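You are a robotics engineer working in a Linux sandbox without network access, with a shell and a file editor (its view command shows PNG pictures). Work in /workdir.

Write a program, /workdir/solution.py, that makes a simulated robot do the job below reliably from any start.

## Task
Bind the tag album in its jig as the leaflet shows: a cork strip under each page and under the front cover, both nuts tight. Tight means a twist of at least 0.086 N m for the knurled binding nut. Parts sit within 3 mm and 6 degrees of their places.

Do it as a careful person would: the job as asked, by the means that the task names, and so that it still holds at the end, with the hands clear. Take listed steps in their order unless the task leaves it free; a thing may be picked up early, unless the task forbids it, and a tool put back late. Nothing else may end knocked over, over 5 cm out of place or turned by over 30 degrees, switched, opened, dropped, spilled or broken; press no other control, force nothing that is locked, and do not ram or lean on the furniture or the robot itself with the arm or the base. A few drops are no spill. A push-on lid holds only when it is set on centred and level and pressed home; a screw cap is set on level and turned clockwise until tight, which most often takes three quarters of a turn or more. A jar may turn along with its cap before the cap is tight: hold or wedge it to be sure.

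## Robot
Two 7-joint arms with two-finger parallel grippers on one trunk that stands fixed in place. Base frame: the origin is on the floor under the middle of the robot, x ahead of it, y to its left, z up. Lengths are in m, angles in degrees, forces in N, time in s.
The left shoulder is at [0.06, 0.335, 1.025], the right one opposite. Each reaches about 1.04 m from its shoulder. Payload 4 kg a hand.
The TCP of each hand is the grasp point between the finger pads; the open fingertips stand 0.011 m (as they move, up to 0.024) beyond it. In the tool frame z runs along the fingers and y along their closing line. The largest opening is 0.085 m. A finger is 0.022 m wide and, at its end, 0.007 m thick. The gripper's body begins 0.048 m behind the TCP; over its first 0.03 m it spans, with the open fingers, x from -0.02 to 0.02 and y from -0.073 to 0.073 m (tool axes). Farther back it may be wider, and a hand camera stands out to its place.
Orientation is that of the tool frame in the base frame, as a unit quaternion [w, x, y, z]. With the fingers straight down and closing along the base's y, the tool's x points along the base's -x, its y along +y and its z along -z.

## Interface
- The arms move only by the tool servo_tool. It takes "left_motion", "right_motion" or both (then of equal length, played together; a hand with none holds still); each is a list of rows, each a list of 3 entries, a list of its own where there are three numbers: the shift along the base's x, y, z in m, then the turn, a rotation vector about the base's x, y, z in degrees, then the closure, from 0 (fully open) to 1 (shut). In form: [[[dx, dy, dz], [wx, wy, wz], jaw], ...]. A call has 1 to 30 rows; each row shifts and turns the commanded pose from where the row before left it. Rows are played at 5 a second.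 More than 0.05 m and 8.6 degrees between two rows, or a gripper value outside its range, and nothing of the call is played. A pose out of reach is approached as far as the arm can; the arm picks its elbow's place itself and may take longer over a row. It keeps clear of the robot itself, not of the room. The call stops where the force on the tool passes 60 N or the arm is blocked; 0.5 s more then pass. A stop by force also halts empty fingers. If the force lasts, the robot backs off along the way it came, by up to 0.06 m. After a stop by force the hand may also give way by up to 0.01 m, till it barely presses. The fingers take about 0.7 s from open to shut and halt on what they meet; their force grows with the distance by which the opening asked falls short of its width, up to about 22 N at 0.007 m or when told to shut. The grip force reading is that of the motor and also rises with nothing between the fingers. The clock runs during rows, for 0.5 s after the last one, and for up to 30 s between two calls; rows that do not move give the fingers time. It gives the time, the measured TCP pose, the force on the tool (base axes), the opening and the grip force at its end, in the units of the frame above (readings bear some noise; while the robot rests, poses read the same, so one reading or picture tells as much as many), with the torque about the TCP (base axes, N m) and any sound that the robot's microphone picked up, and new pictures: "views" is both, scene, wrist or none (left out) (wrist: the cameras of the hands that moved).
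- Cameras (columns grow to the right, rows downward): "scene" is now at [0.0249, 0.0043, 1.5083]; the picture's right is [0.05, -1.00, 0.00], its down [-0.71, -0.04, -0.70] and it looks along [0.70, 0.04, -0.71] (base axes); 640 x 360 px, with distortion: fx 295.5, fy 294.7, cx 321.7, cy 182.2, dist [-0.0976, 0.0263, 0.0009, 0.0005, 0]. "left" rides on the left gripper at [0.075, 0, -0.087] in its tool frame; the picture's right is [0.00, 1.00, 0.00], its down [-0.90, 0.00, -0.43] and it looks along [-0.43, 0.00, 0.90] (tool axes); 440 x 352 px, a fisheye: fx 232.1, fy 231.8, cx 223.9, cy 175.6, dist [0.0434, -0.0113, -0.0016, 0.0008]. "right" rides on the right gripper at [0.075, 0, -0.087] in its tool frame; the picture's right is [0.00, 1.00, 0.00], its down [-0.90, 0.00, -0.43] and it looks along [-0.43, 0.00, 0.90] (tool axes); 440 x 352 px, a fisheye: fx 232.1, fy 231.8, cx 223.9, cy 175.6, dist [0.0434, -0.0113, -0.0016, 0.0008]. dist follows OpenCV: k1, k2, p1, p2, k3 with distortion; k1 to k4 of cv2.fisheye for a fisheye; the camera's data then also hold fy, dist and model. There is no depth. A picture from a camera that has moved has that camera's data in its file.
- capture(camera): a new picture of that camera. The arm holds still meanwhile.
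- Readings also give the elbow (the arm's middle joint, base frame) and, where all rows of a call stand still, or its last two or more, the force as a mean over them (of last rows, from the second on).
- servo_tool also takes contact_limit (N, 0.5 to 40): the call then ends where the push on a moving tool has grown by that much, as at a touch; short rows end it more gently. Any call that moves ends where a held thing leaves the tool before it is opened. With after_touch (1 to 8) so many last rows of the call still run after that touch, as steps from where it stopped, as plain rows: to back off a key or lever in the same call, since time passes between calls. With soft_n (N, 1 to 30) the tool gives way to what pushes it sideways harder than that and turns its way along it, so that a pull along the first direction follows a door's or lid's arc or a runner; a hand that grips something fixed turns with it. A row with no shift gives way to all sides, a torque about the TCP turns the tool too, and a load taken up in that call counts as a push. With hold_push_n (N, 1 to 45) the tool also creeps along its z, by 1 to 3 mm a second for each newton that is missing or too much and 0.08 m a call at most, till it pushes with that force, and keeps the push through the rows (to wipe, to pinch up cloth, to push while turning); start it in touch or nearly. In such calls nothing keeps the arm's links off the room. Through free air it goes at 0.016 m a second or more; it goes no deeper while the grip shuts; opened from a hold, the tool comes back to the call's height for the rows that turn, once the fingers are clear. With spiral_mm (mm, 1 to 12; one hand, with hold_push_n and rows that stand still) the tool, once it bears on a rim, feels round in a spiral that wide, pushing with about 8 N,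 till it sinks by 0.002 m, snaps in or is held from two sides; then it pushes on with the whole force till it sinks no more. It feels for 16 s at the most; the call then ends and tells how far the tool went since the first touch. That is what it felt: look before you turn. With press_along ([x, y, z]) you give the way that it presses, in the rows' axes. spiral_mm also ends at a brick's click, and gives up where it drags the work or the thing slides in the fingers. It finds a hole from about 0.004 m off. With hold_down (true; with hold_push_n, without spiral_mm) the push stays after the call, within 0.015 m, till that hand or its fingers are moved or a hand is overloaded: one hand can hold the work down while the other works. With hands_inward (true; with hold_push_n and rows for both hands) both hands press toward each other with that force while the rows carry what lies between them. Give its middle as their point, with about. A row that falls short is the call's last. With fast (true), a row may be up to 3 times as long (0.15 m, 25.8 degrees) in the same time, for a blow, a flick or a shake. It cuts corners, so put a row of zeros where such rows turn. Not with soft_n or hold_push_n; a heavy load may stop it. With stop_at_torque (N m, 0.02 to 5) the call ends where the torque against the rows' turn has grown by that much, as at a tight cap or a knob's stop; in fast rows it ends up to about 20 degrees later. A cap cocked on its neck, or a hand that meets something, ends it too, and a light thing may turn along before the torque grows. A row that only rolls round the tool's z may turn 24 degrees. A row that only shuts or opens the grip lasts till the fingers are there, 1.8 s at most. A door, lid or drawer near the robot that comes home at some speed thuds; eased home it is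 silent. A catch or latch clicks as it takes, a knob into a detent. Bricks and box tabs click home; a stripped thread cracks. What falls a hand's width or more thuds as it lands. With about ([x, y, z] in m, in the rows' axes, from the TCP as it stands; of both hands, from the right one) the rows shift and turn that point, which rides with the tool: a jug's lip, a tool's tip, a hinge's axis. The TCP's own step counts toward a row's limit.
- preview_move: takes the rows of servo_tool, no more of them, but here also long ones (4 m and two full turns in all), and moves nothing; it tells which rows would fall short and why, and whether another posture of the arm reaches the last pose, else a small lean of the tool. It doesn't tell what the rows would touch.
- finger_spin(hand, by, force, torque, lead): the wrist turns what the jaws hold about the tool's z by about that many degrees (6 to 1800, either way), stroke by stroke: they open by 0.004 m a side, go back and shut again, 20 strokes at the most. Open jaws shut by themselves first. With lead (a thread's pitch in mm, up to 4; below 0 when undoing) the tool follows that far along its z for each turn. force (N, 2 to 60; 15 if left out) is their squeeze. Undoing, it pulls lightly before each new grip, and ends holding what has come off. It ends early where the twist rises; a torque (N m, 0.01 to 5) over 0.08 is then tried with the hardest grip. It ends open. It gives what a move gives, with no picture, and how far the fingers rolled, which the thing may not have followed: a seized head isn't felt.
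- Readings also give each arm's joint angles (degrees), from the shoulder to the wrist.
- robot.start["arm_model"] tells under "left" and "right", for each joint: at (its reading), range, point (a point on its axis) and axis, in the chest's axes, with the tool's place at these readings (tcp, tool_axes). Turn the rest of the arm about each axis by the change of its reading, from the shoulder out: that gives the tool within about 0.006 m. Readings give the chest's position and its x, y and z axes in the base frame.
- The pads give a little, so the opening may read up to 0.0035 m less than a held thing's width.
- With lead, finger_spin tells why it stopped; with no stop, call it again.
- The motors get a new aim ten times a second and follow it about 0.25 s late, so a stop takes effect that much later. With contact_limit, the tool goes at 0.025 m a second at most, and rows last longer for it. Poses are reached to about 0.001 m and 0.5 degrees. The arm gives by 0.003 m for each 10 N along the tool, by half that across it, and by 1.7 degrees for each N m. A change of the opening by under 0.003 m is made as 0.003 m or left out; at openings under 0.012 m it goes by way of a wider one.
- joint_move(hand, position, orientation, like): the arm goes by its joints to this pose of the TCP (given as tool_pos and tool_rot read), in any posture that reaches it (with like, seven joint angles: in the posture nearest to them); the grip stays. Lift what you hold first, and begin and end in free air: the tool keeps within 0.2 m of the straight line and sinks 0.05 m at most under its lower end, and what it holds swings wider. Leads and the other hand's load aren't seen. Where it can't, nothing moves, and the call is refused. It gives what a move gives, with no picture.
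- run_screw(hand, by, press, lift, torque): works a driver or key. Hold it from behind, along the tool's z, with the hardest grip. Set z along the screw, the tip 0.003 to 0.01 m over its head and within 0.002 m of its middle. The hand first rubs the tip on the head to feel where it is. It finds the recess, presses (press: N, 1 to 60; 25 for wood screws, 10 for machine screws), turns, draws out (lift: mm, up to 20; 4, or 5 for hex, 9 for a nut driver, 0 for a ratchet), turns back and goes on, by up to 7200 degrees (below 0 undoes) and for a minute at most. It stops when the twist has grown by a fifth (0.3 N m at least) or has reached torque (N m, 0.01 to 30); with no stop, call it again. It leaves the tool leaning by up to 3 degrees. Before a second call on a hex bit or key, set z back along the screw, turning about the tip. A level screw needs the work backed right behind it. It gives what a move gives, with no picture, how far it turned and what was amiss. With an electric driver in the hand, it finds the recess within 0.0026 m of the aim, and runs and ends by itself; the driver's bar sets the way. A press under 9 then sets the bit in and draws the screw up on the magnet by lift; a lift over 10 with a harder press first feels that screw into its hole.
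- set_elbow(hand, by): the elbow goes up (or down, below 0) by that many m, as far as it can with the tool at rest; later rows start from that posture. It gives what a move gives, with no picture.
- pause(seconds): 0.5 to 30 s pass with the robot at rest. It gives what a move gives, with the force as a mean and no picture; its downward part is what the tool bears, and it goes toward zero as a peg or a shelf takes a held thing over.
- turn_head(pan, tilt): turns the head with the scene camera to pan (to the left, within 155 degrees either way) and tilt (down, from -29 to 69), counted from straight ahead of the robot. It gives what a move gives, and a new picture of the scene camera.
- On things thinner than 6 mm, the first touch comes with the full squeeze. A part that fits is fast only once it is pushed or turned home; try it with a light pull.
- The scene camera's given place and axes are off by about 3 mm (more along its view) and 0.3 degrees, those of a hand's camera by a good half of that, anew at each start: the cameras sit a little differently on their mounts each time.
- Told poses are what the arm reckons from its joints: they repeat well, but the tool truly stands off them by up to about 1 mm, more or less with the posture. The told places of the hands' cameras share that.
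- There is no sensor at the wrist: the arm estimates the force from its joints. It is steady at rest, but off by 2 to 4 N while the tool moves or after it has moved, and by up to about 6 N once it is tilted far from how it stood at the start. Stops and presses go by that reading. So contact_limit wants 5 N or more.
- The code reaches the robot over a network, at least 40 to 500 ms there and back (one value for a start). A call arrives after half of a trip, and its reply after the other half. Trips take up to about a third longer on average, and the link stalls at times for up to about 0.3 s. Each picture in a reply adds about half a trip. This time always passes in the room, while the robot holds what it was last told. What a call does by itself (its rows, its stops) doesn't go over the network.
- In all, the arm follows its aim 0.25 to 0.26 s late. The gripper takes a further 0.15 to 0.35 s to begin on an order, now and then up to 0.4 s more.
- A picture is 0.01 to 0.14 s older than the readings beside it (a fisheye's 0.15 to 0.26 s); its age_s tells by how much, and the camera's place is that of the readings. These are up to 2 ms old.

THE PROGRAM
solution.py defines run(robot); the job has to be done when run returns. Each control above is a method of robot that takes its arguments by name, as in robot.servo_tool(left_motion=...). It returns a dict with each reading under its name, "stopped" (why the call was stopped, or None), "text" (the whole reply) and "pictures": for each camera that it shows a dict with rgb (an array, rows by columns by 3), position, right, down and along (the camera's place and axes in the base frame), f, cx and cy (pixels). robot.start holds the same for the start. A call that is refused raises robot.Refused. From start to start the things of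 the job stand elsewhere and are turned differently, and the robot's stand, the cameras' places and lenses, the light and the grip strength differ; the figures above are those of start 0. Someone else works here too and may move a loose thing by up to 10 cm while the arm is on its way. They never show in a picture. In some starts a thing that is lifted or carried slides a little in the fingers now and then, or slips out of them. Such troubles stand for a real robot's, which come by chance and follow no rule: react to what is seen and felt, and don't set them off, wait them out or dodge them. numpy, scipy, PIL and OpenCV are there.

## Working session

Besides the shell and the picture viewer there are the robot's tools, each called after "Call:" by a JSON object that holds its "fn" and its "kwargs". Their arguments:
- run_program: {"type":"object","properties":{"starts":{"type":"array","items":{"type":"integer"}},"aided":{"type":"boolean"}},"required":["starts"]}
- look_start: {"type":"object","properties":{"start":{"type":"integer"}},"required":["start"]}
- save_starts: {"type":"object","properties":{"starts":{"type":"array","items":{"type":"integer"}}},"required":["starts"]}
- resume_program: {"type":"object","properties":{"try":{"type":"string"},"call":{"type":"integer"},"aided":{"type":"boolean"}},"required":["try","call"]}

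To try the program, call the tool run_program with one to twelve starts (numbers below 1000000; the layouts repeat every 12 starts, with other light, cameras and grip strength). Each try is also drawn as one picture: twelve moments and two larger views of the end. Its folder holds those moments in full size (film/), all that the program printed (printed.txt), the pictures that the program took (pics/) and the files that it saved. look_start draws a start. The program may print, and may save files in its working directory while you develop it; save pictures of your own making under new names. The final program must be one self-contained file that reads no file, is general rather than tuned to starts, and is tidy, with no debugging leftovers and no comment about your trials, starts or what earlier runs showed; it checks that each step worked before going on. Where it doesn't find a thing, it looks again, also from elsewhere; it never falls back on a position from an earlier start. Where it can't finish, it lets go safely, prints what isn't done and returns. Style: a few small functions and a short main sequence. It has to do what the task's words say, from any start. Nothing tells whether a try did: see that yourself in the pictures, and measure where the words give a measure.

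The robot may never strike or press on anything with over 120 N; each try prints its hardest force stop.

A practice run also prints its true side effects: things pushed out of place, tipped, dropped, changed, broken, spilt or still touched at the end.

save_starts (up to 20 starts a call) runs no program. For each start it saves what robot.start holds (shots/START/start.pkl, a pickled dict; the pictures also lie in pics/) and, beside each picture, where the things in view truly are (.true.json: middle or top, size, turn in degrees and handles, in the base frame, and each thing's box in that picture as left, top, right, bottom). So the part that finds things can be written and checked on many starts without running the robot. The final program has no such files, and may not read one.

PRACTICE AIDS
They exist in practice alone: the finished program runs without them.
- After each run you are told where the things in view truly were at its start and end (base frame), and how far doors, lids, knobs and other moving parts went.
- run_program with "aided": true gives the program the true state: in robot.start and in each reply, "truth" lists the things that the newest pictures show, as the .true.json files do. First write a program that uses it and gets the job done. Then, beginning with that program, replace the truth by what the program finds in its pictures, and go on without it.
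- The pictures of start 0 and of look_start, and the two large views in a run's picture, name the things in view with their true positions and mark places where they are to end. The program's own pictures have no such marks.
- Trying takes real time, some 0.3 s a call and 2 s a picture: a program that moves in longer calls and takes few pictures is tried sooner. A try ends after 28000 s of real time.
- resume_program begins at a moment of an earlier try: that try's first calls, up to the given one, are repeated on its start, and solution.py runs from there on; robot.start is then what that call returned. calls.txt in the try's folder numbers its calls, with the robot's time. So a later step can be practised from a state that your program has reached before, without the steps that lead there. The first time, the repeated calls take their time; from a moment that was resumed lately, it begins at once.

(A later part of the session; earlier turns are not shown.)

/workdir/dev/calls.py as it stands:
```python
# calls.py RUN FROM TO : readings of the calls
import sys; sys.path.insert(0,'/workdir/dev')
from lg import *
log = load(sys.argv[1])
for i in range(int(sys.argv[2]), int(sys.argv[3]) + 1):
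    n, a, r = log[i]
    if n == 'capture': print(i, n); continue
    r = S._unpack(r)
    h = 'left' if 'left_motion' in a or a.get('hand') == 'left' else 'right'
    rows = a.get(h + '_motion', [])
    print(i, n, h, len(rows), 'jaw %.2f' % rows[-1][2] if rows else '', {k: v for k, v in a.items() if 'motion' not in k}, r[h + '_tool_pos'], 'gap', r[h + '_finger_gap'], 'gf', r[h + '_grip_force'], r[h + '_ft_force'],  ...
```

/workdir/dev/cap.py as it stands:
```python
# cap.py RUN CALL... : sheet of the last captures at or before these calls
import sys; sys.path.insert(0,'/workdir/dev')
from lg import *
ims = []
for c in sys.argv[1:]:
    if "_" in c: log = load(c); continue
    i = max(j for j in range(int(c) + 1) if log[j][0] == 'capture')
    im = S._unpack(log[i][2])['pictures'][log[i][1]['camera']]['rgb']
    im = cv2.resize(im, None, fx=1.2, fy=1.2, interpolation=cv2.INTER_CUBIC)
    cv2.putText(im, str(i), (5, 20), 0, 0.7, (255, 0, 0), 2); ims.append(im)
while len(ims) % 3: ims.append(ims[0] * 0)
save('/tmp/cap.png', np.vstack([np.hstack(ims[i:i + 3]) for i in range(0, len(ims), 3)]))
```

```bash
cd /workdir && python3 dev/cap.py 029_start7 510 549 589 671 698; python3 dev/calls.py 029_start7 510 522; python3 dev/calls.py 029_start7 549 561; python3 dev/calls.py 029_start7 698 710;  python3 dev/calls.py 029_start7 191 203
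```

```text
510 capture
511 servo_tool right 5 jaw 0.25 {} [0.6066, 0.0794, 0.8894] gap 0.0638 gf 0.1 [0.6, 0.1, 0.8] 
512 servo_tool right 8 jaw 0.25 {'contact_limit': 8} [0.6106, 0.094, 0.8528] gap 0.0638 gf 0.1 [-1.4, 0.3, 1.8] 
513 servo_tool right 5 jaw 0.25 {'contact_limit': 8} [0.6118, 0.0851, 0.8379] gap 0.0638 gf 0.0 [-0.7, 0.1, 0.3] 
514 servo_tool right 1 jaw 0.38 {} [0.6131, 0.0849, 0.838] gap 0.0528 gf 0.1 [-1.5, 0.5, 0.2] 
515 servo_tool right 1 jaw 0.44 {} [0.613, 0.0851, 0.8384] gap 0.0479 gf 0.4 [-1.5, 0.3, 0.7] 
516 servo_tool right 1 jaw 0.30 {} [0.6129, 0.0851, 0.8377] gap 0.06 gf 0.1 [-1.2, 0.7, 0.4] 
517 servo_tool right 1 jaw 0.30 {} [0.6105, 0.0838, 0.8584] gap 0.06 gf 0.2 [-1.3, 0.1, 1.4] 
518 servo_tool right 1 jaw 0.30 {} [0.6056, 0.0805, 0.8955] gap 0.06 gf 0.0 [-0.5, -0.1, 0.8] 
519 servo_tool right 1 jaw 1.00 {} [0.606, 0.0803, 0.8959] gap 0.0 gf 28.3 [-0.4, 0.9, 1.1] 
520 servo_tool right 5 jaw 1.00 {} [0.634, 0.0913, 0.8683] gap 0.0 gf 28.4 [-1.4, -0.4, 0.7] 
521 servo_tool right 16 jaw 1.00 {'contact_limit': 6} [0.6346, 0.092, 0.835] gap 0.0 gf 28.2 [-1.0, 0.3, 1.6] stopped in row 15 (right hand): the force on the t
522 servo_tool right 6 jaw 1.00 {'hold_push_n': 6} [0.6297, 0.1072, 0.8331] gap 0.0 gf 28.7 [0.4, -2.9, 5.8] 
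549 capture
550 servo_tool left 5 jaw 0.25 {} [0.5845, 0.086, 0.8892] gap 0.0638 gf 0.0 [1.6, 1.5, -0.8] 
551 servo_tool left 8 jaw 0.25 {'contact_limit': 8} [0.5834, 0.0927, 0.8518] gap 0.0638 gf 0.0 [1.2, 2.7, -0.4] 
552 servo_tool left 5 jaw 0.25 {'contact_limit': 8} [0.585, 0.0847, 0.8362] gap 0.0638 gf 0.0 [2.8, 0.9, 1.2] 
553 servo_tool left 1 jaw 0.38 {} [0.585, 0.0849, 0.8363] gap 0.0528 gf 0.1 [2.6, 1.2, 1.3] 
554 servo_tool left 1 jaw 0.44 {} [0.5847, 0.0848, 0.8373] gap 0.0479 gf 0.1 [3.0, 0.8, 3.6] 
555 servo_tool left 1 jaw 0.30 {} [0.5846, 0.0849, 0.8359] gap 0.06 gf 0.1 [2.2, 0.4, -0.8] 
556 servo_tool left 1 jaw 0.30 {} [0.5846, 0.0851, 0.8563] gap 0.06 gf 0.1 [2.9, -0.1, -0.5] 
557 servo_tool left 1 jaw 0.30 {} [0.5847, 0.0853, 0.8964] gap 0.06 gf 0.1 [2.9, 0.3, -0.7] 
558 servo_tool left 1 jaw 1.00 {} [0.5848, 0.0853, 0.8959] gap 0.0 gf 28.6 [2.5, 0.2, -0.9] 
559 servo_tool left 5 jaw 1.00 {} [0.6238, 0.0923, 0.8654] gap 0.0 gf 28.3 [1.1, 0.3, -0.5] 
560 servo_tool left 15 jaw 1.00 {'contact_limit': 6} [0.6235, 0.0923, 0.8371] gap 0.0 gf 27.6 [0.1, 2.0, 2.0] stopped in row 13 (left hand): the force on the to
561 servo_tool left 6 jaw 1.00 {'hold_push_n': 6} [0.6118, 0.1027, 0.8315] gap 0.0 gf 28.3 [3.7, -0.6, 1.8] 
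698 capture
699 servo_tool right 1 jaw 0.67 {} [0.6271, -0.1188, 0.8875] gap 0.0285 gf 0.1 [0.5, 0.5, 0.8] 
700 servo_tool right 9 jaw 0.67 {'contact_limit': 8} [0.627, -0.1187, 0.8432] gap 0.0285 gf 0.0 [0.3, -0.9, 1.2] 
701 servo_tool right 5 jaw 0.67 {'contact_limit': 8} [0.6275, -0.1185, 0.835] gap 0.0285 gf 0.0 [-1.1, -1.0, 0.5] stopped in row 5 (right hand): the force on the to
702 servo_tool right 1 jaw 0.80 {} [0.6279, -0.119, 0.8371] gap 0.0171 gf 0.0 [-0.3, -0.1, 1.6] stopped in row 1 (right hand): the held thing left
703 servo_tool right 1 jaw 0.86 {} [0.6278, -0.1189, 0.8372] gap 0.0122 gf 0.0 [-0.6, 0.2, 1.1] 
704 servo_tool right 1 jaw 0.72 {} [0.6278, -0.1189, 0.8372] gap 0.0239 gf 0.1 [-0.6, 0.1, 0.8] 
705 servo_tool right 1 jaw 0.72 {} [0.6277, -0.1192, 0.8576] gap 0.0239 gf 0.1 [-0.1, 0.1, 0.5] 
706 servo_tool right 1 jaw 0.72 {} [0.627, -0.1192, 0.8949] gap 0.0239 gf 0.0 [1.2, -1.2, -0.3] 
707 servo_tool right 1 jaw 1.00 {} [0.6274, -0.1186, 0.8963] gap 0.0 gf 26.5 [0.9, -1.3, 0.3] 
708 servo_tool right 2 jaw 1.00 {} [0.627, -0.1188, 0.8524] gap 0.0 gf 27.2 [-1.1, -0.4, 0.4] 
709 servo_tool right 11 jaw 1.00 {'contact_limit': 6} [0.6272, -0.1189, 0.8369] gap 0.0 gf 24.8 [-0.6, -0.9, 3.4] stopped in row 8 (right hand): the force on the to
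710 servo_tool right 1 jaw 1.00 {'hold_push_n': 6} [0.6274, -0.1189, 0.8369] gap 0.0 gf 24.9 [-0.8, -1.1, 4.1] 
191 capture
192 servo_tool right 1 jaw 0.67 {} [0.6291, -0.1191, 0.8877] gap 0.0285 gf 0.1 [-0.6, -1.0, 0.0] 
193 servo_tool right 9 jaw 0.67 {'contact_limit': 8} [0.6286, -0.1187, 0.8446] gap 0.0285 gf 0.1 [0.5, -0.4, 0.7] 
194 servo_tool right 5 jaw 0.67 {'contact_limit': 8} [0.6287, -0.119, 0.835] gap 0.0285 gf 0.1 [0.1, -0.8, 3.5] stopped in row 5 (right hand): the force on the to
195 servo_tool right 1 jaw 0.80 {} [0.629, -0.1188, 0.8357] gap 0.0179 gf 1.5 [1.0, -0.5, 3.4] 
196 servo_tool right 1 jaw 0.86 {} [0.6292, -0.1194, 0.8371] gap 0.0118 gf 0.1 [1.2, -0.9, 4.4] 
197 servo_tool right 1 jaw 0.72 {} [0.6288, -0.1191, 0.8366] gap 0.0236 gf 0.0 [1.6, -1.0, 5.0] 
198 servo_tool right 1 jaw 0.72 {} [0.6282, -0.1183, 0.8537] gap 0.0236 gf 0.1 [-0.4, 0.2, 0.6] 
199 servo_tool right 2 jaw 0.72 {} [0.6287, -0.1185, 0.8959] gap 0.0236 gf 0.0 [-0.1, -1.0, -0.4] 
200 servo_tool right 1 jaw 1.00 {} [0.6288, -0.1182, 0.8959] gap 0.0 gf 28.2 [0.1, -1.1, -0.1] 
201 servo_tool right 2 jaw 1.00 {} [0.6292, -0.1181, 0.8521] gap 0.0 gf 28.1 [-0.6, 0.7, 1.2] 
202 servo_tool right 11 jaw 1.00 {'contact_limit': 6} [0.6292, -0.1183, 0.8369] gap 0.0 gf 28.3 [-2.0, 0.0, 1.5] stopped in row 9 (right hand): the force on the to
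203 servo_tool right 1 jaw 1.00 {'hold_push_n': 6} [0.6293, -0.1184, 0.8367] gap 0.0 gf 28.0 [-2.4, -0.4, 3.3] 
```

View /tmp/cap.png

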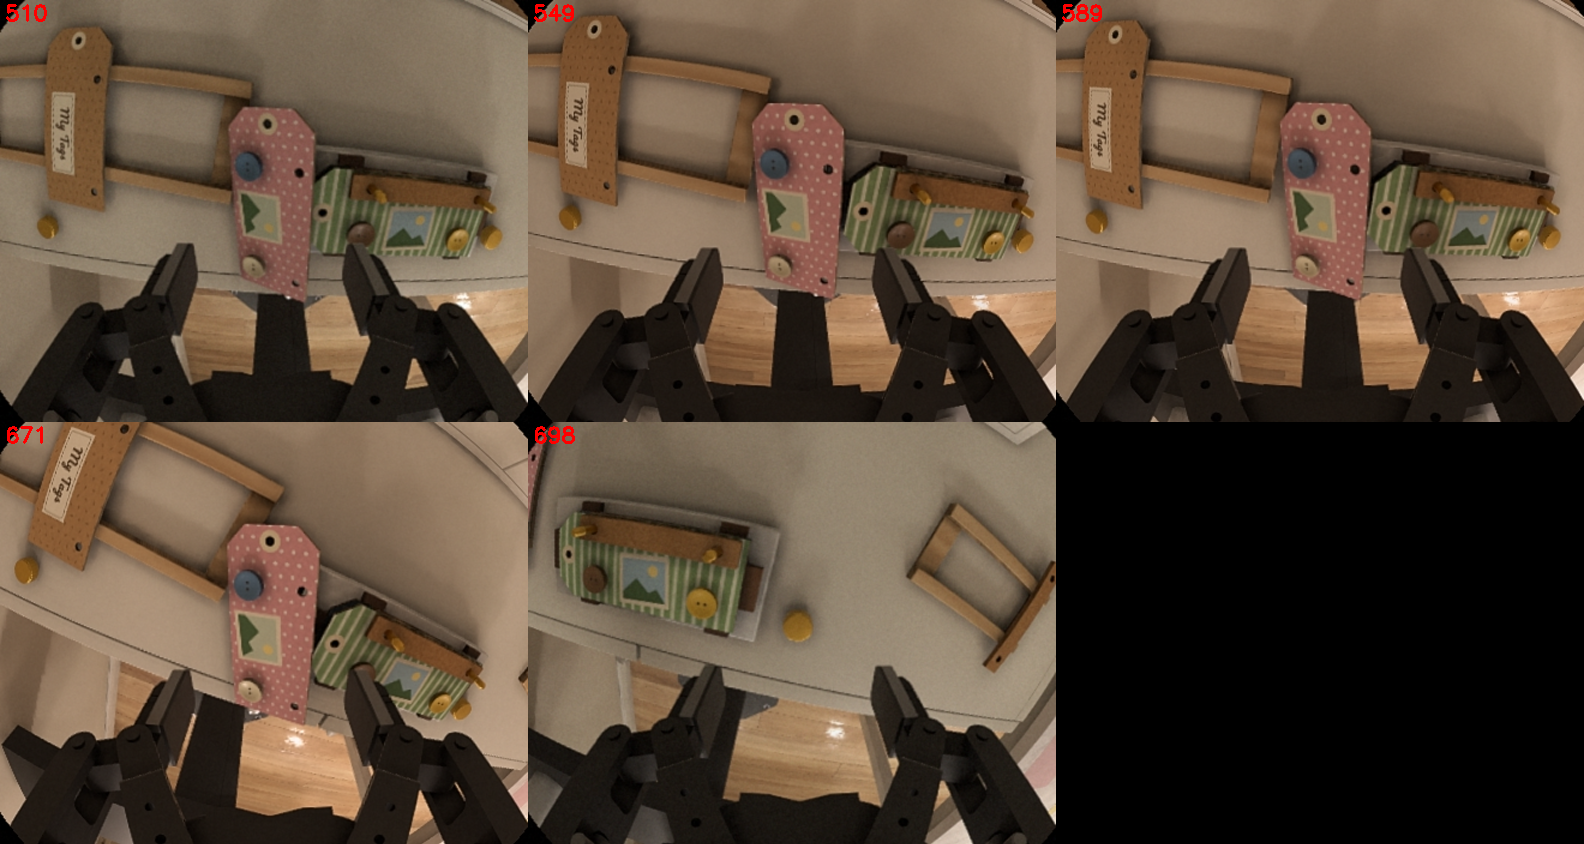

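```bash
cd /workdir; wc -l src/*.py; cat dev/build.sh; cat dev/sab.sh; cat src/a_vision.py
```

```text
  457 src/a_vision.py
  205 src/b_arm.py
  212 src/c_bench.py
  578 src/d_job.py
 1452 total
#!/bin/bash
# build.sh [STOP_AT] [RESUME_RUN CALL]
cd /workdir
if [ "$1" = final ]; then cat src/[a-z]_*.py > solution.py; exit; fi
cat src/[a-z]_*.py > solution.py
echo "STOP_AT='$1'" >> solution.py
if [ -n "$2" ]; then echo "RESUME=('$2',$3)" >> solution.py; else echo "RESUME=None" >> solution.py; fi
cat dev/wrap.py >> solution.py
python3 -c "import solution"
#!/bin/bash
# sab.sh off | sab.sh P_NUT P_STRIP P_PAGE MAX FROM TIP SEED
cd /workdir
if [ "$1" = off ]; then rm -f dev/sabotage.py; exit; fi
(echo "SAB_P=dict(nut=$1, strip=$2, page=$3); SAB_MAX=$4; SAB_FROM=$5; SAB_TIP=$6; SAB_SEED=$7"; cat dev/sabotage_src.py) > dev/sabotage.py
"""Bind the tag album in its jig.

Poses are 4 x 4 matrices along the base's axes, in metres, with heights counted from the
work top. The frame of a part lies in the middle of its underside, with x along its length.
Drawings of parts are in millimetres.
"""
from contextlib import suppress
from itertools import product

import cv2
import numpy as np
from scipy.ndimage import gaussian_filter1d
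from scipy.optimize import differential_evolution
from scipy.spatial.transform import Rotation

MM = 0.001


# ---------------------------------------------------------------- geometry

def turn(x=0.0, y=0.0, z=0.0):
    frame = np.eye(4)
    frame[:3, :3] = cv2.Rodrigues(np.radians([x, y, z]))[0]
    return frame


def pose(x=0.0, y=0.0, z=0.0, yaw=0.0):
    frame = turn(z=yaw)
    frame[:3, 3] = x, y, z
    return frame


def rotation_vector(frame):
    return Rotation.from_matrix(frame[:3, :3]).as_rotvec(degrees=True)


def moved(frame, shift, rotation):
    """The pose shifted, and turned about its own origin, along and about the base's axes."""
    result = turn(*rotation) @ frame
    result[:3, 3] = frame[:3, 3] + shift
    return result


def mix(a, b, share):
    """The pose that lies this share of the way from a to b."""
    return moved(a, share * (b - a)[:3, 3], share * rotation_vector(b @ np.linalg.inv(a)))


def between(start, end, count=6):
    return [mix(start, end, share) for share in np.linspace(0, 1, count)]


def raised(frame, by):
    return pose(z=by) @ frame


def level(frame, z):
    return pose(frame[0, 3], frame[1, 3], z, heading(frame))


def place(frame, points):
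    return np.asarray(points) @ frame[:3, :3].T + frame[:3, 3]


def heading(frame):
    return np.degrees(np.arctan2(-frame[0, 1], frame[1, 1]))


def tilt(frame):
    return np.degrees(np.arccos(min(1.0, abs(frame[2, 2]))))


def wrap(angle, period=360):
    return (angle + period / 2) % period - period / 2


def apart(a, b):
    return np.hypot(*(a[:2, 3] - b[:2, 3]))


def box(x0, y0, x1, y1):
    return [(x1, y1), (x0, y1), (x0, y0), (x1, y0)]


def circle(x, y, radius):
    angles = np.linspace(0, 2 * np.pi, max(16, int(4 * radius)), endpoint=False)
    return np.c_[x + radius * np.cos(angles), y + radius * np.sin(angles)]


def ring(radius):
    return np.pad(circle(0, 0, radius), ((0, 0), (0, 1))) * MM


def edge_points(polygon, height):
    """Points along a counter-clockwise polygon, each with its outward normal."""
    corners, rows = np.array(polygon, float), []
    for start, end in zip(corners, np.roll(corners, -1, axis=0)):
        length = np.linalg.norm(end - start)
        along = (end - start) / length
        steps = np.linspace(1.5, length - 1.5, int(length / 1.5)) if length > 5 else [length / 2]
        rows += [[*(start + along * s) * MM, height * MM, along[1], -along[0], 0] for s in steps]
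    return np.array(rows)


# ---------------------------------------------------------------- the parts

class Shape:
    """A flat part: its outline, the marks on its top, and the tint of what lies between them.

    A tint is (log red/green, log blue/green), counted from the tint of the work top.
    """

    def __init__(self, name, outline, height, tint, marks=(), period=360, spread=(0.06, 0.08)):
        self.name, self.tint, self.spread, self.period = name, tint, spread, period
        self.outline, self.marks = np.array(outline, float), [np.array(m, float) for m in marks]
        self.height = height * MM
        self.length, self.width = np.ptp(self.outline, axis=0) * MM
        self.narrowest = min(self.length, self.width)
        self.edges = np.vstack([edge_points(p, height) for p in [outline, *marks]])
        self.rim = np.arange(len(self.edges)) < len(edge_points(outline, height))

    def stencil(self, yaw, cell):
        """Weights that reward the part's tint inside the outline and punish it just outside."""
        half = int((np.hypot(self.length, self.width) / 2 + 8 * MM) / cell)
        to_cells = pose(yaw=yaw)[:2, :2].T * MM / cell

        def filled(polygons):
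            canvas = np.zeros((2 * half + 1, 2 * half + 1), np.uint8)
            for polygon in polygons:
                corners = np.round((polygon @ to_cells + half) * 16).astype(np.int32)
                cv2.fillPoly(canvas, [corners], 1, shift=4)
            return canvas

        body = filled([self.outline])
        inside = body & ~filled(self.marks)
        outside = cv2.dilate(body, np.ones((3, 3), np.uint8), iterations=round(5 * MM / cell)) & ~inside
        return (inside / inside.sum() - outside / outside.sum()).astype(np.float32)


TAG = [(65, 28), (-53, 28), (-65, 16), (-65, -16), (-53, -28), (65, -28)]
POSTS = [(-30, 20), (50, 20)]
HOLES = [circle(x, y, 3) for x, y in POSTS]
EYELET = [circle(-56, 0, 6.2), circle(-56, 0, 2.55)]
PHOTO = [[(20.9, 9.6), (-13.0, 7.3), (-11.4, -24.6), (23.4, -22.4)],
         [(-9.0, -21.7), (20.4, -19.3), (14.2, -11.3), (9.2, -14.4), (0.2, -6.7), (-9.2, -16.6)]]
LABEL = [box(-20.2, -20.1, 40, 2)]

BACK = Shape('back cover', TAG, 3, (-0.20, 0.17), EYELET + PHOTO, spread=(0.09, 0.09))
GREEN = Shape('green page', TAG, 3, (-0.16, -0.16), HOLES + EYELET + PHOTO, spread=(0.07, 0.08))
PINK = Shape('pink page', TAG, 3, (0.20, 0.07), HOLES + EYELET + PHOTO)
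FRONT = Shape('front cover', TAG, 3, (0.18, -0.32), HOLES + EYELET + LABEL)
STRIP = Shape('cork strip', box(-52, -7.5, 52, 7.5), 5, (0.24, -0.35),
              [circle(-40, 0, 3), circle(40, 0, 3)], period=180)
EDGEWISE = Shape('cork strip on its edge', box(-52, -2.5, 52, 2.5), 15, STRIP.tint, period=180)

BRASS, BRASS_SPREAD = (0.19, -0.78), (0.09, 0.2)
NUT = Shape('nut', circle(0, 0, 10), 13, BRASS, period=1, spread=BRASS_SPREAD)
UPTURNED = Shape('upturned nut', circle(0, 0, 10), 13, BRASS, period=1, spread=BRASS_SPREAD)
LYING = Shape('lying nut', box(-5, -10, 8, 10), 20, BRASS, spread=BRASS_SPREAD)
NUT_DRUMS = ((9.6, 3.5, 12.5), (6.2, 0.3, 3.5))     # head and collar: radius, from, to
NUTS = {NUT: pose(),                       # how the nut's body stands in the frame of each stance
        UPTURNED: pose(z=13 * MM) @ turn(y=180),
        LYING: pose(8 * MM, 0, 10 * MM) @ turn(y=-90)}


class Part:
    """A loose part: the pose in which it was last seen, and the close look at it there, if there was one."""

    def __init__(self, shape, frame):
        self.shape, self.frame, self.view = shape, frame, None
        self.tumbled = False     # whether it may have fallen to where it lies

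    @property
    def kind(self):
        return NUT if self.shape in NUTS else STRIP if self.shape is EDGEWISE else self.shape

    @property
    def unsteady(self):
        """Whether it is a strip that does not lie on its face, or a nut that may lean on its collar."""
        if self.kind is STRIP:
            return self.shape is EDGEWISE or abs(self.frame[2, 1]) > 0.3
        return self.tumbled and self.shape in (NUT, LYING)

    def rim(self, frame=None):
        """Points round its underside."""
        return place(self.frame if frame is None else frame, self.shape.edges[self.shape.rim, :3] * [1, 1, 0])

    def covers(self, points):
        """Which points lie within its outline and well under its top."""
        x, y, z = place(np.linalg.inv(self.frame), points).T
        return (abs(x) < self.shape.length / 2) & (abs(y) < self.shape.width / 2) & (z < self.shape.height - 3.5 * MM)


# ---------------------------------------------------------------- seeing

def tints(rgb):
    smooth = cv2.GaussianBlur(rgb.astype(np.float32), (0, 0), 1.2) + 4
    return np.log(smooth[..., [0, 2]] / smooth[..., [1]])


def commonest_tint(rgb):
    """The tint of the work top, in a picture whose upper half it mostly fills."""
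    samples = tints(rgb)[50:170, 40:-40].reshape(-1, 2)
    tint = np.median(samples, axis=0)
    for radius in (0.1, 0.05, 0.03):
        distances = np.linalg.norm(samples - tint, axis=1)
        tint = np.median(samples[distances <= max(radius, np.median(distances) / 2)], axis=0)
    return tint


class View:
    """A picture of a hand camera, with the means to look up places of the room in it."""

    def __init__(self, picture, origin, tool, gap, neutral):
        self.picture, self.origin, self.tool, self.gap = picture, origin, tool, gap
        self.tints = tints(picture['rgb']) - neutral
        self.strangeness = np.linalg.norm(self.tints, axis=-1).astype(np.float32)
        balanced = cv2.GaussianBlur(picture['rgb'] / np.exp([neutral[0], 0, neutral[1]]), (0, 0), 0.6)
        self.colours = (balanced @ np.transpose([[0.3, 0.5, 0.2], [2.5, -2.5, 0], [0, -2.5, 2.5]])).astype(np.float32)
        self.axes = np.array([picture['right'], picture['down'], picture['along']])

    def project(self, points):
        x, y, z = np.moveaxis((points - self.origin) @ self.axes.T, -1, 0)
        radius = np.hypot(x, y) + 1e-12
        angle = np.arctan2(radius, z)
        scale = angle * np.polyval([*self.picture['dist'][::-1], 1], angle ** 2) / radius
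        return np.stack([self.picture['f'] * scale * x + self.picture['cx'],
                         self.picture['fy'] * scale * y + self.picture['cy']], axis=-1)

    def sample(self, image, points):
        pixels = self.project(points).astype(np.float32)
        return cv2.remap(image, pixels[..., 0], pixels[..., 1], cv2.INTER_CUBIC,
                         borderMode=cv2.BORDER_REPLICATE)

    def sees(self, points):
        """Which points lie inside the picture and are not hidden by the hand."""
        middle = np.array(self.colours.shape[1::-1]) / 2
        pixels = self.project(points) - middle
        seen = (np.abs(pixels) < middle - 4).all(-1) & (np.linalg.norm(pixels, axis=-1) < 240)
        to_tool = np.linalg.inv(self.tool)
        eye = place(to_tool, self.origin)
        rays = place(to_tool, points) - eye
        for x, z, y in ((0.012, fingertip(self.gap) + MM, self.gap / 2 - MM),
                        (-0.012, fingertip(self.gap) + MM, self.gap / 2 - MM),
                        (0.02, -0.025, self.gap / 4), (0.02, -0.045, 0)):
            share = (x - eye[0]) / np.minimum(rays[..., 0], -1e-9)
            crossing = eye + share[..., None] * rays
            seen &= ~((share < 1.02) & (crossing[..., 2] < z) & (np.abs(crossing[..., 1]) > y))
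        return seen

    def at_height(self, frame, z):
        """The level pose at this height that lies on the same line of sight."""
        ray = frame[:3, 3] - self.origin
        return pose(*self.origin + ray * (z - self.origin[2]) / ray[2], heading(frame))

    def likeness(self, shape):
        return np.exp(-0.5 * (((self.tints - shape.tint) / shape.spread) ** 2).sum(-1)).astype(np.float32)

    def tinted(self, shape, points):
        """How much the points in view have the shape's tint, from 0 to 1."""
        seen = self.sees(points)
        return (self.sample(self.likeness(shape), points[None])[0] * seen).sum() / max(1, seen.sum())

    def cluttered(self, points):
        """Which points show something on the work top, taken to be about as high as the rests."""
        points = np.maximum(points, [-np.inf, -np.inf, 7 * MM])
        return (self.sample(self.strangeness, points[None])[0] > 0.2) & self.sees(points)

    def bare(self, grid):
        """Which points of a grid show nothing but the plain work top."""
        grey = np.log(cv2.GaussianBlur(self.colours[..., 0], (0, 0), 0.8) + 4)
        plain = (self.strangeness < 0.08) & (np.hypot(*np.gradient(grey)) < 0.025)
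        return self.sample(plain.astype(np.float32), grid) > 0.5


def fingertip(gap):
    """How far the fingertips stand beyond the TCP at this opening."""
    return np.interp(gap, [0, 0.0125, 0.0343, 0.0554, 0.0683, 0.085],
                     [0.0235, 0.0238, 0.0226, 0.0194, 0.0163, 0.0107])


def plan(centre, half, z, cell):
    """A level grid of points round a centre; its columns run along x, its rows along y."""
    xs, ys = (np.arange(-h, h + cell / 2, cell) + c for c, h in zip(centre, half))
    return np.stack([*np.meshgrid(xs, ys), np.full((len(ys), len(xs)), z)], axis=-1)


def sightings(view, shape, centre, half, z, cell=1.5 * MM):
    """Rough poses at which the shape may lie at about this height, the likeliest first."""
    grid = plan(centre, np.add(half, shape.length / 2 + 10 * MM), z + shape.height, cell)
    tinted = view.sample(view.likeness(shape), grid) * view.sees(grid)
    yaws = np.arange(0, shape.period, 4)
    scores = np.array([cv2.filter2D(tinted, -1, shape.stencil(yaw, cell), borderType=cv2.BORDER_CONSTANT)
                       for yaw in yaws])
    best = scores.max(0) * (np.abs(grid[..., :2] - centre) <= half).all(-1)
    found = []
    while best.max() > 0.22 and len(found) < 6:
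        row, column = np.unravel_index(best.argmax(), best.shape)
        found.append(pose(*grid[row, column, :2], z, yaws[scores[:, row, column].argmax()]))
        cv2.circle(best, (int(column), int(row)), int(0.9 * max(shape.width, shape.height) / cell), 0, -1)
    return found


def silhouette(view, shape, frame):
    """The shape's edge points; where a side wall faces the camera, its foot takes the top's place."""
    points, normals = shape.edges[:, :3].copy(), shape.edges[:, 3:]
    eye = place(np.linalg.inv(frame), view.origin)
    points[shape.rim & (((eye - points) * normals).sum(1) > 0), 2] = 0
    return points, normals


def nearest_edges(view, points, normals, reach):
    """For each point, the place of the clearest edge along its normal, and that edge's contrast."""
    steps = np.arange(-reach - MM, reach + MM, 0.1 * MM)
    colours = view.sample(view.colours, points[:, None] + steps[:, None] * normals[:, None])
    slopes = np.linalg.norm(gaussian_filter1d(colours, 2.5, axis=1, order=1), axis=2)
    peaks = (slopes >= np.roll(slopes, 1, 1)) & (slopes >= np.roll(slopes, -1, 1)) & (np.abs(steps) <= reach)
    weighted = peaks * slopes * np.exp(-(steps / reach) ** 2)
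    chosen = weighted.argmax(1)
    rows = np.arange(len(points))
    contrast = (peaks * slopes / (colours[..., 0] + 20))[rows, chosen] * 10
    return points + steps[chosen, None] * normals, contrast


def nudged(frame, step):
    return frame @ pose(*step[:3] * MM) @ turn(*step[3:])


def fit(view, shape, guess, slack, reaches=(3.5, 2.0, 1.2, 1.0)):
    """Lay the shape's edges on those of the picture.

    The slack tells how far the guess may be off (mm along, then degrees about its axes).
    Gives the pose and the share of the edge points in view that met an edge, with those
    that face along the shape counting as much as those that face across it.
    """
    step = np.zeros(6)
    for reach in reaches:
        frame = nudged(guess, step)
        points, normals = silhouette(view, shape, frame)
        seen = view.sees(place(frame, points))
        if seen.mean() < 0.4:
            return guess, 0.0
        endwise = np.abs(normals[seen, 0]) > 0.7
        points, normals = points[seen], normals[seen] @ frame[:3, :3].T
        world = place(frame, points)
        edges, contrast = nearest_edges(view, world, normals, reach * MM)
        along = view.project(world + np.cross(frame[:3, 2], normals) * 0.1 * MM) - view.project(world)
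        across = along[:, ::-1] * [1, -1] / np.linalg.norm(along, axis=1, keepdims=True)
        targets, clear = view.project(edges), contrast > 0.04

        def misses(trial):
            return ((view.project(place(nudged(guess, trial), points)) - targets) * across).sum(1)

        slopes = np.array([misses(step + 0.01 * axis) - misses(step) for axis in np.eye(6)]).T / 0.01
        prior = np.diag(1 / np.square(slack))
        for width in np.array([1.0, 0.7, 0.5, 0.4, 0.4]) * reach:
            miss = misses(step)
            weighted = slopes.T * (clear / (1 + (miss / width) ** 2) ** 2)
            step = step - np.linalg.solve(weighted @ slopes + prior, weighted @ miss + prior @ step)
    met = clear & (np.abs(misses(step)) < 0.8)
    return nudged(guess, step), np.mean([met[group].sum() / max(1, group.sum()) for group in (endwise, ~endwise)])


def best_fit(view, shape, guesses, slack, least=0.7):
    """The best of the fits from several guesses, or None if the shape is not there."""
    frame, share = max((fit(view, shape, guess, slack) for guess in guesses), key=lambda result: result[1])
    inside = shape.edges[shape.rim, :3] - min(4 * MM, shape.width / 2) * shape.edges[shape.rim, 3:]
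    return frame if share > least and view.tinted(shape, place(frame, inside)) > 0.25 else None


def around(frame):
    return [frame @ pose(x * MM, y * MM) for x, y in ((0, 0), (-2.5, 0), (2.5, 0), (0, -1.5), (0, 1.5))]


def overlap(shape, a, b):
    x, y, _ = np.abs(place(np.linalg.inv(a), b[:3, 3]))
    return x < 0.9 * shape.length and y < 0.9 * shape.width


def slanted(view, shape, guess):
    """The pose near a guess, at any height and slant, whose outline takes in the most of the shape's tint."""
    outline = silhouette(view, shape, guess)[0][shape.rim][::2]
    filled = cv2.erode(cv2.dilate(view.likeness(shape), np.ones((15, 15))), np.ones((13, 13)))
    row_sums = np.cumsum(filled - 0.3, axis=1)

    def frame_at(step):
        return nudged(view.at_height(guess, step[2] * MM), step * [1, 1, 0, 1, 1, 1])

    def cost(step):
        points = place(frame_at(step), outline)
        rows = view.project(points)[:, 1]
        taken_in = view.sample(row_sums, points[None])[0] @ (np.roll(rows, 1) - np.roll(rows, -1))
        sunk = max(0, -points[:, 2].min())
        return -taken_in * (1 - 10 * sunk - np.hypot(*step[3:5]) / 2000)

    roll = 1 if shape is STRIP else 35
    limits = [(-30, 30), (-15, 15), (0, 58), (-roll, roll), (-35, 35), (-20, 20)]
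    return frame_at(differential_evolution(cost, limits, seed=0, popsize=10, tol=0.002, polish=False).x)


def match_card(view, shape, guess, any_way):
    """The page or strip that lies near a guess, or None."""
    guesses, slack = around(guess), np.array([5, 5, 5, 1 if shape.period < 360 else 3, 3, 5])
    if shape is EDGEWISE:
        guesses += around(guess @ pose(x=-6 * MM)) + around(guess @ pose(x=6 * MM))
    if any_way:
        guess = slanted(view, shape, guess)
        guesses, slack = around(guess) + around(guess @ pose(yaw=180)), 2 * slack
    frame = best_fit(view, shape, guesses, slack, least=0.9 if shape is EDGEWISE else 0.7)
    if frame is None and any_way and shape is STRIP:
        rolled = [near for roll in (-45, 45) for near in around(guess @ turn(x=roll))]
        frame = best_fit(view, shape, rolled, np.array([10, 10, 5, 10, 6, 10]), least=0.9)
    return None if frame is None else Part(shape, frame)


def nut_image(view, body, grid):
    """How far each cell of a level grid is hidden from the camera by a nut with its body in this pose."""
    mask = np.zeros(grid.shape[:2], np.uint8)
    for radius, *heights in NUT_DRUMS:
        rays = place(body, [(x * MM, y * MM, z * MM) for x, y in circle(0, 0, radius) for z in heights]) - view.origin
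        spots = view.origin + rays * (grid[0, 0, 2] - view.origin[2]) / rays[:, 2:]
        cells = (spots - grid[0, 0])[:, :2] / (grid[1, 1] - grid[0, 0])[:2]
        cv2.fillConvexPoly(mask, cv2.convexHull(np.round(cells * 16).astype(np.int32)), 1, shift=4)
    return cv2.GaussianBlur(mask.astype(np.float32), (0, 0), 3)


def match_nut(view, spot, any_way, cell=0.4 * MM):
    """The nut that lies near a spot, in the stance whose outline matches best, or None."""
    grid, patch = (plan(spot[:2, 3], (half, half), spot[2, 3] + 8 * MM, cell) for half in (0.016, 0.024))
    yellow = -view.sample(view.tints[..., 1].astype(np.float32), patch)

    def match(shape, yaw=0):
        image = nut_image(view, pose(*spot[:3, 3], yaw) @ NUTS[shape], grid)
        _, score, _, corner = cv2.minMaxLoc(cv2.matchTemplate(yellow, image, cv2.TM_CCOEFF_NORMED))
        return score, Part(shape, pose(*spot[:3, 3] + patch[corner[::-1]] - grid[0, 0], yaw))

    def grey(nut, radius):
        return view.sample(view.colours[..., 0], place(nut.frame @ NUTS[UPTURNED], [ring(radius)])).mean()

    score, nut = match(UPTURNED)
    shows_hole = grey(nut, 1) < 0.5 * grey(nut, 4.5)
    if not shows_hole:
        score, nut = match(NUT)
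        lying = max((match(LYING, yaw) for yaw in range(0, 360, 6)), key=lambda result: result[0])
        if lying[0] > score + 0.025:
            score, nut = lying
    return nut if score > (0.68 if any_way else 0.8) else None


def locate(view, shape, centre, half, z, any_way=False):
    """All parts of this kind near a centre, at about this height: those that lie flat and clear, or in any way."""
    found = locate(view, EDGEWISE, centre, half, max(0, z - 7 * MM)) if any_way and shape is STRIP else []
    for guess in sightings(view, shape, centre, half, z):
        if not any(overlap(shape, part.frame, guess) for part in found):
            part = match_nut(view, guess, any_way) if shape is NUT else match_card(view, shape, guess, any_way)
            found += [] if part is None else [part]
    return found
```

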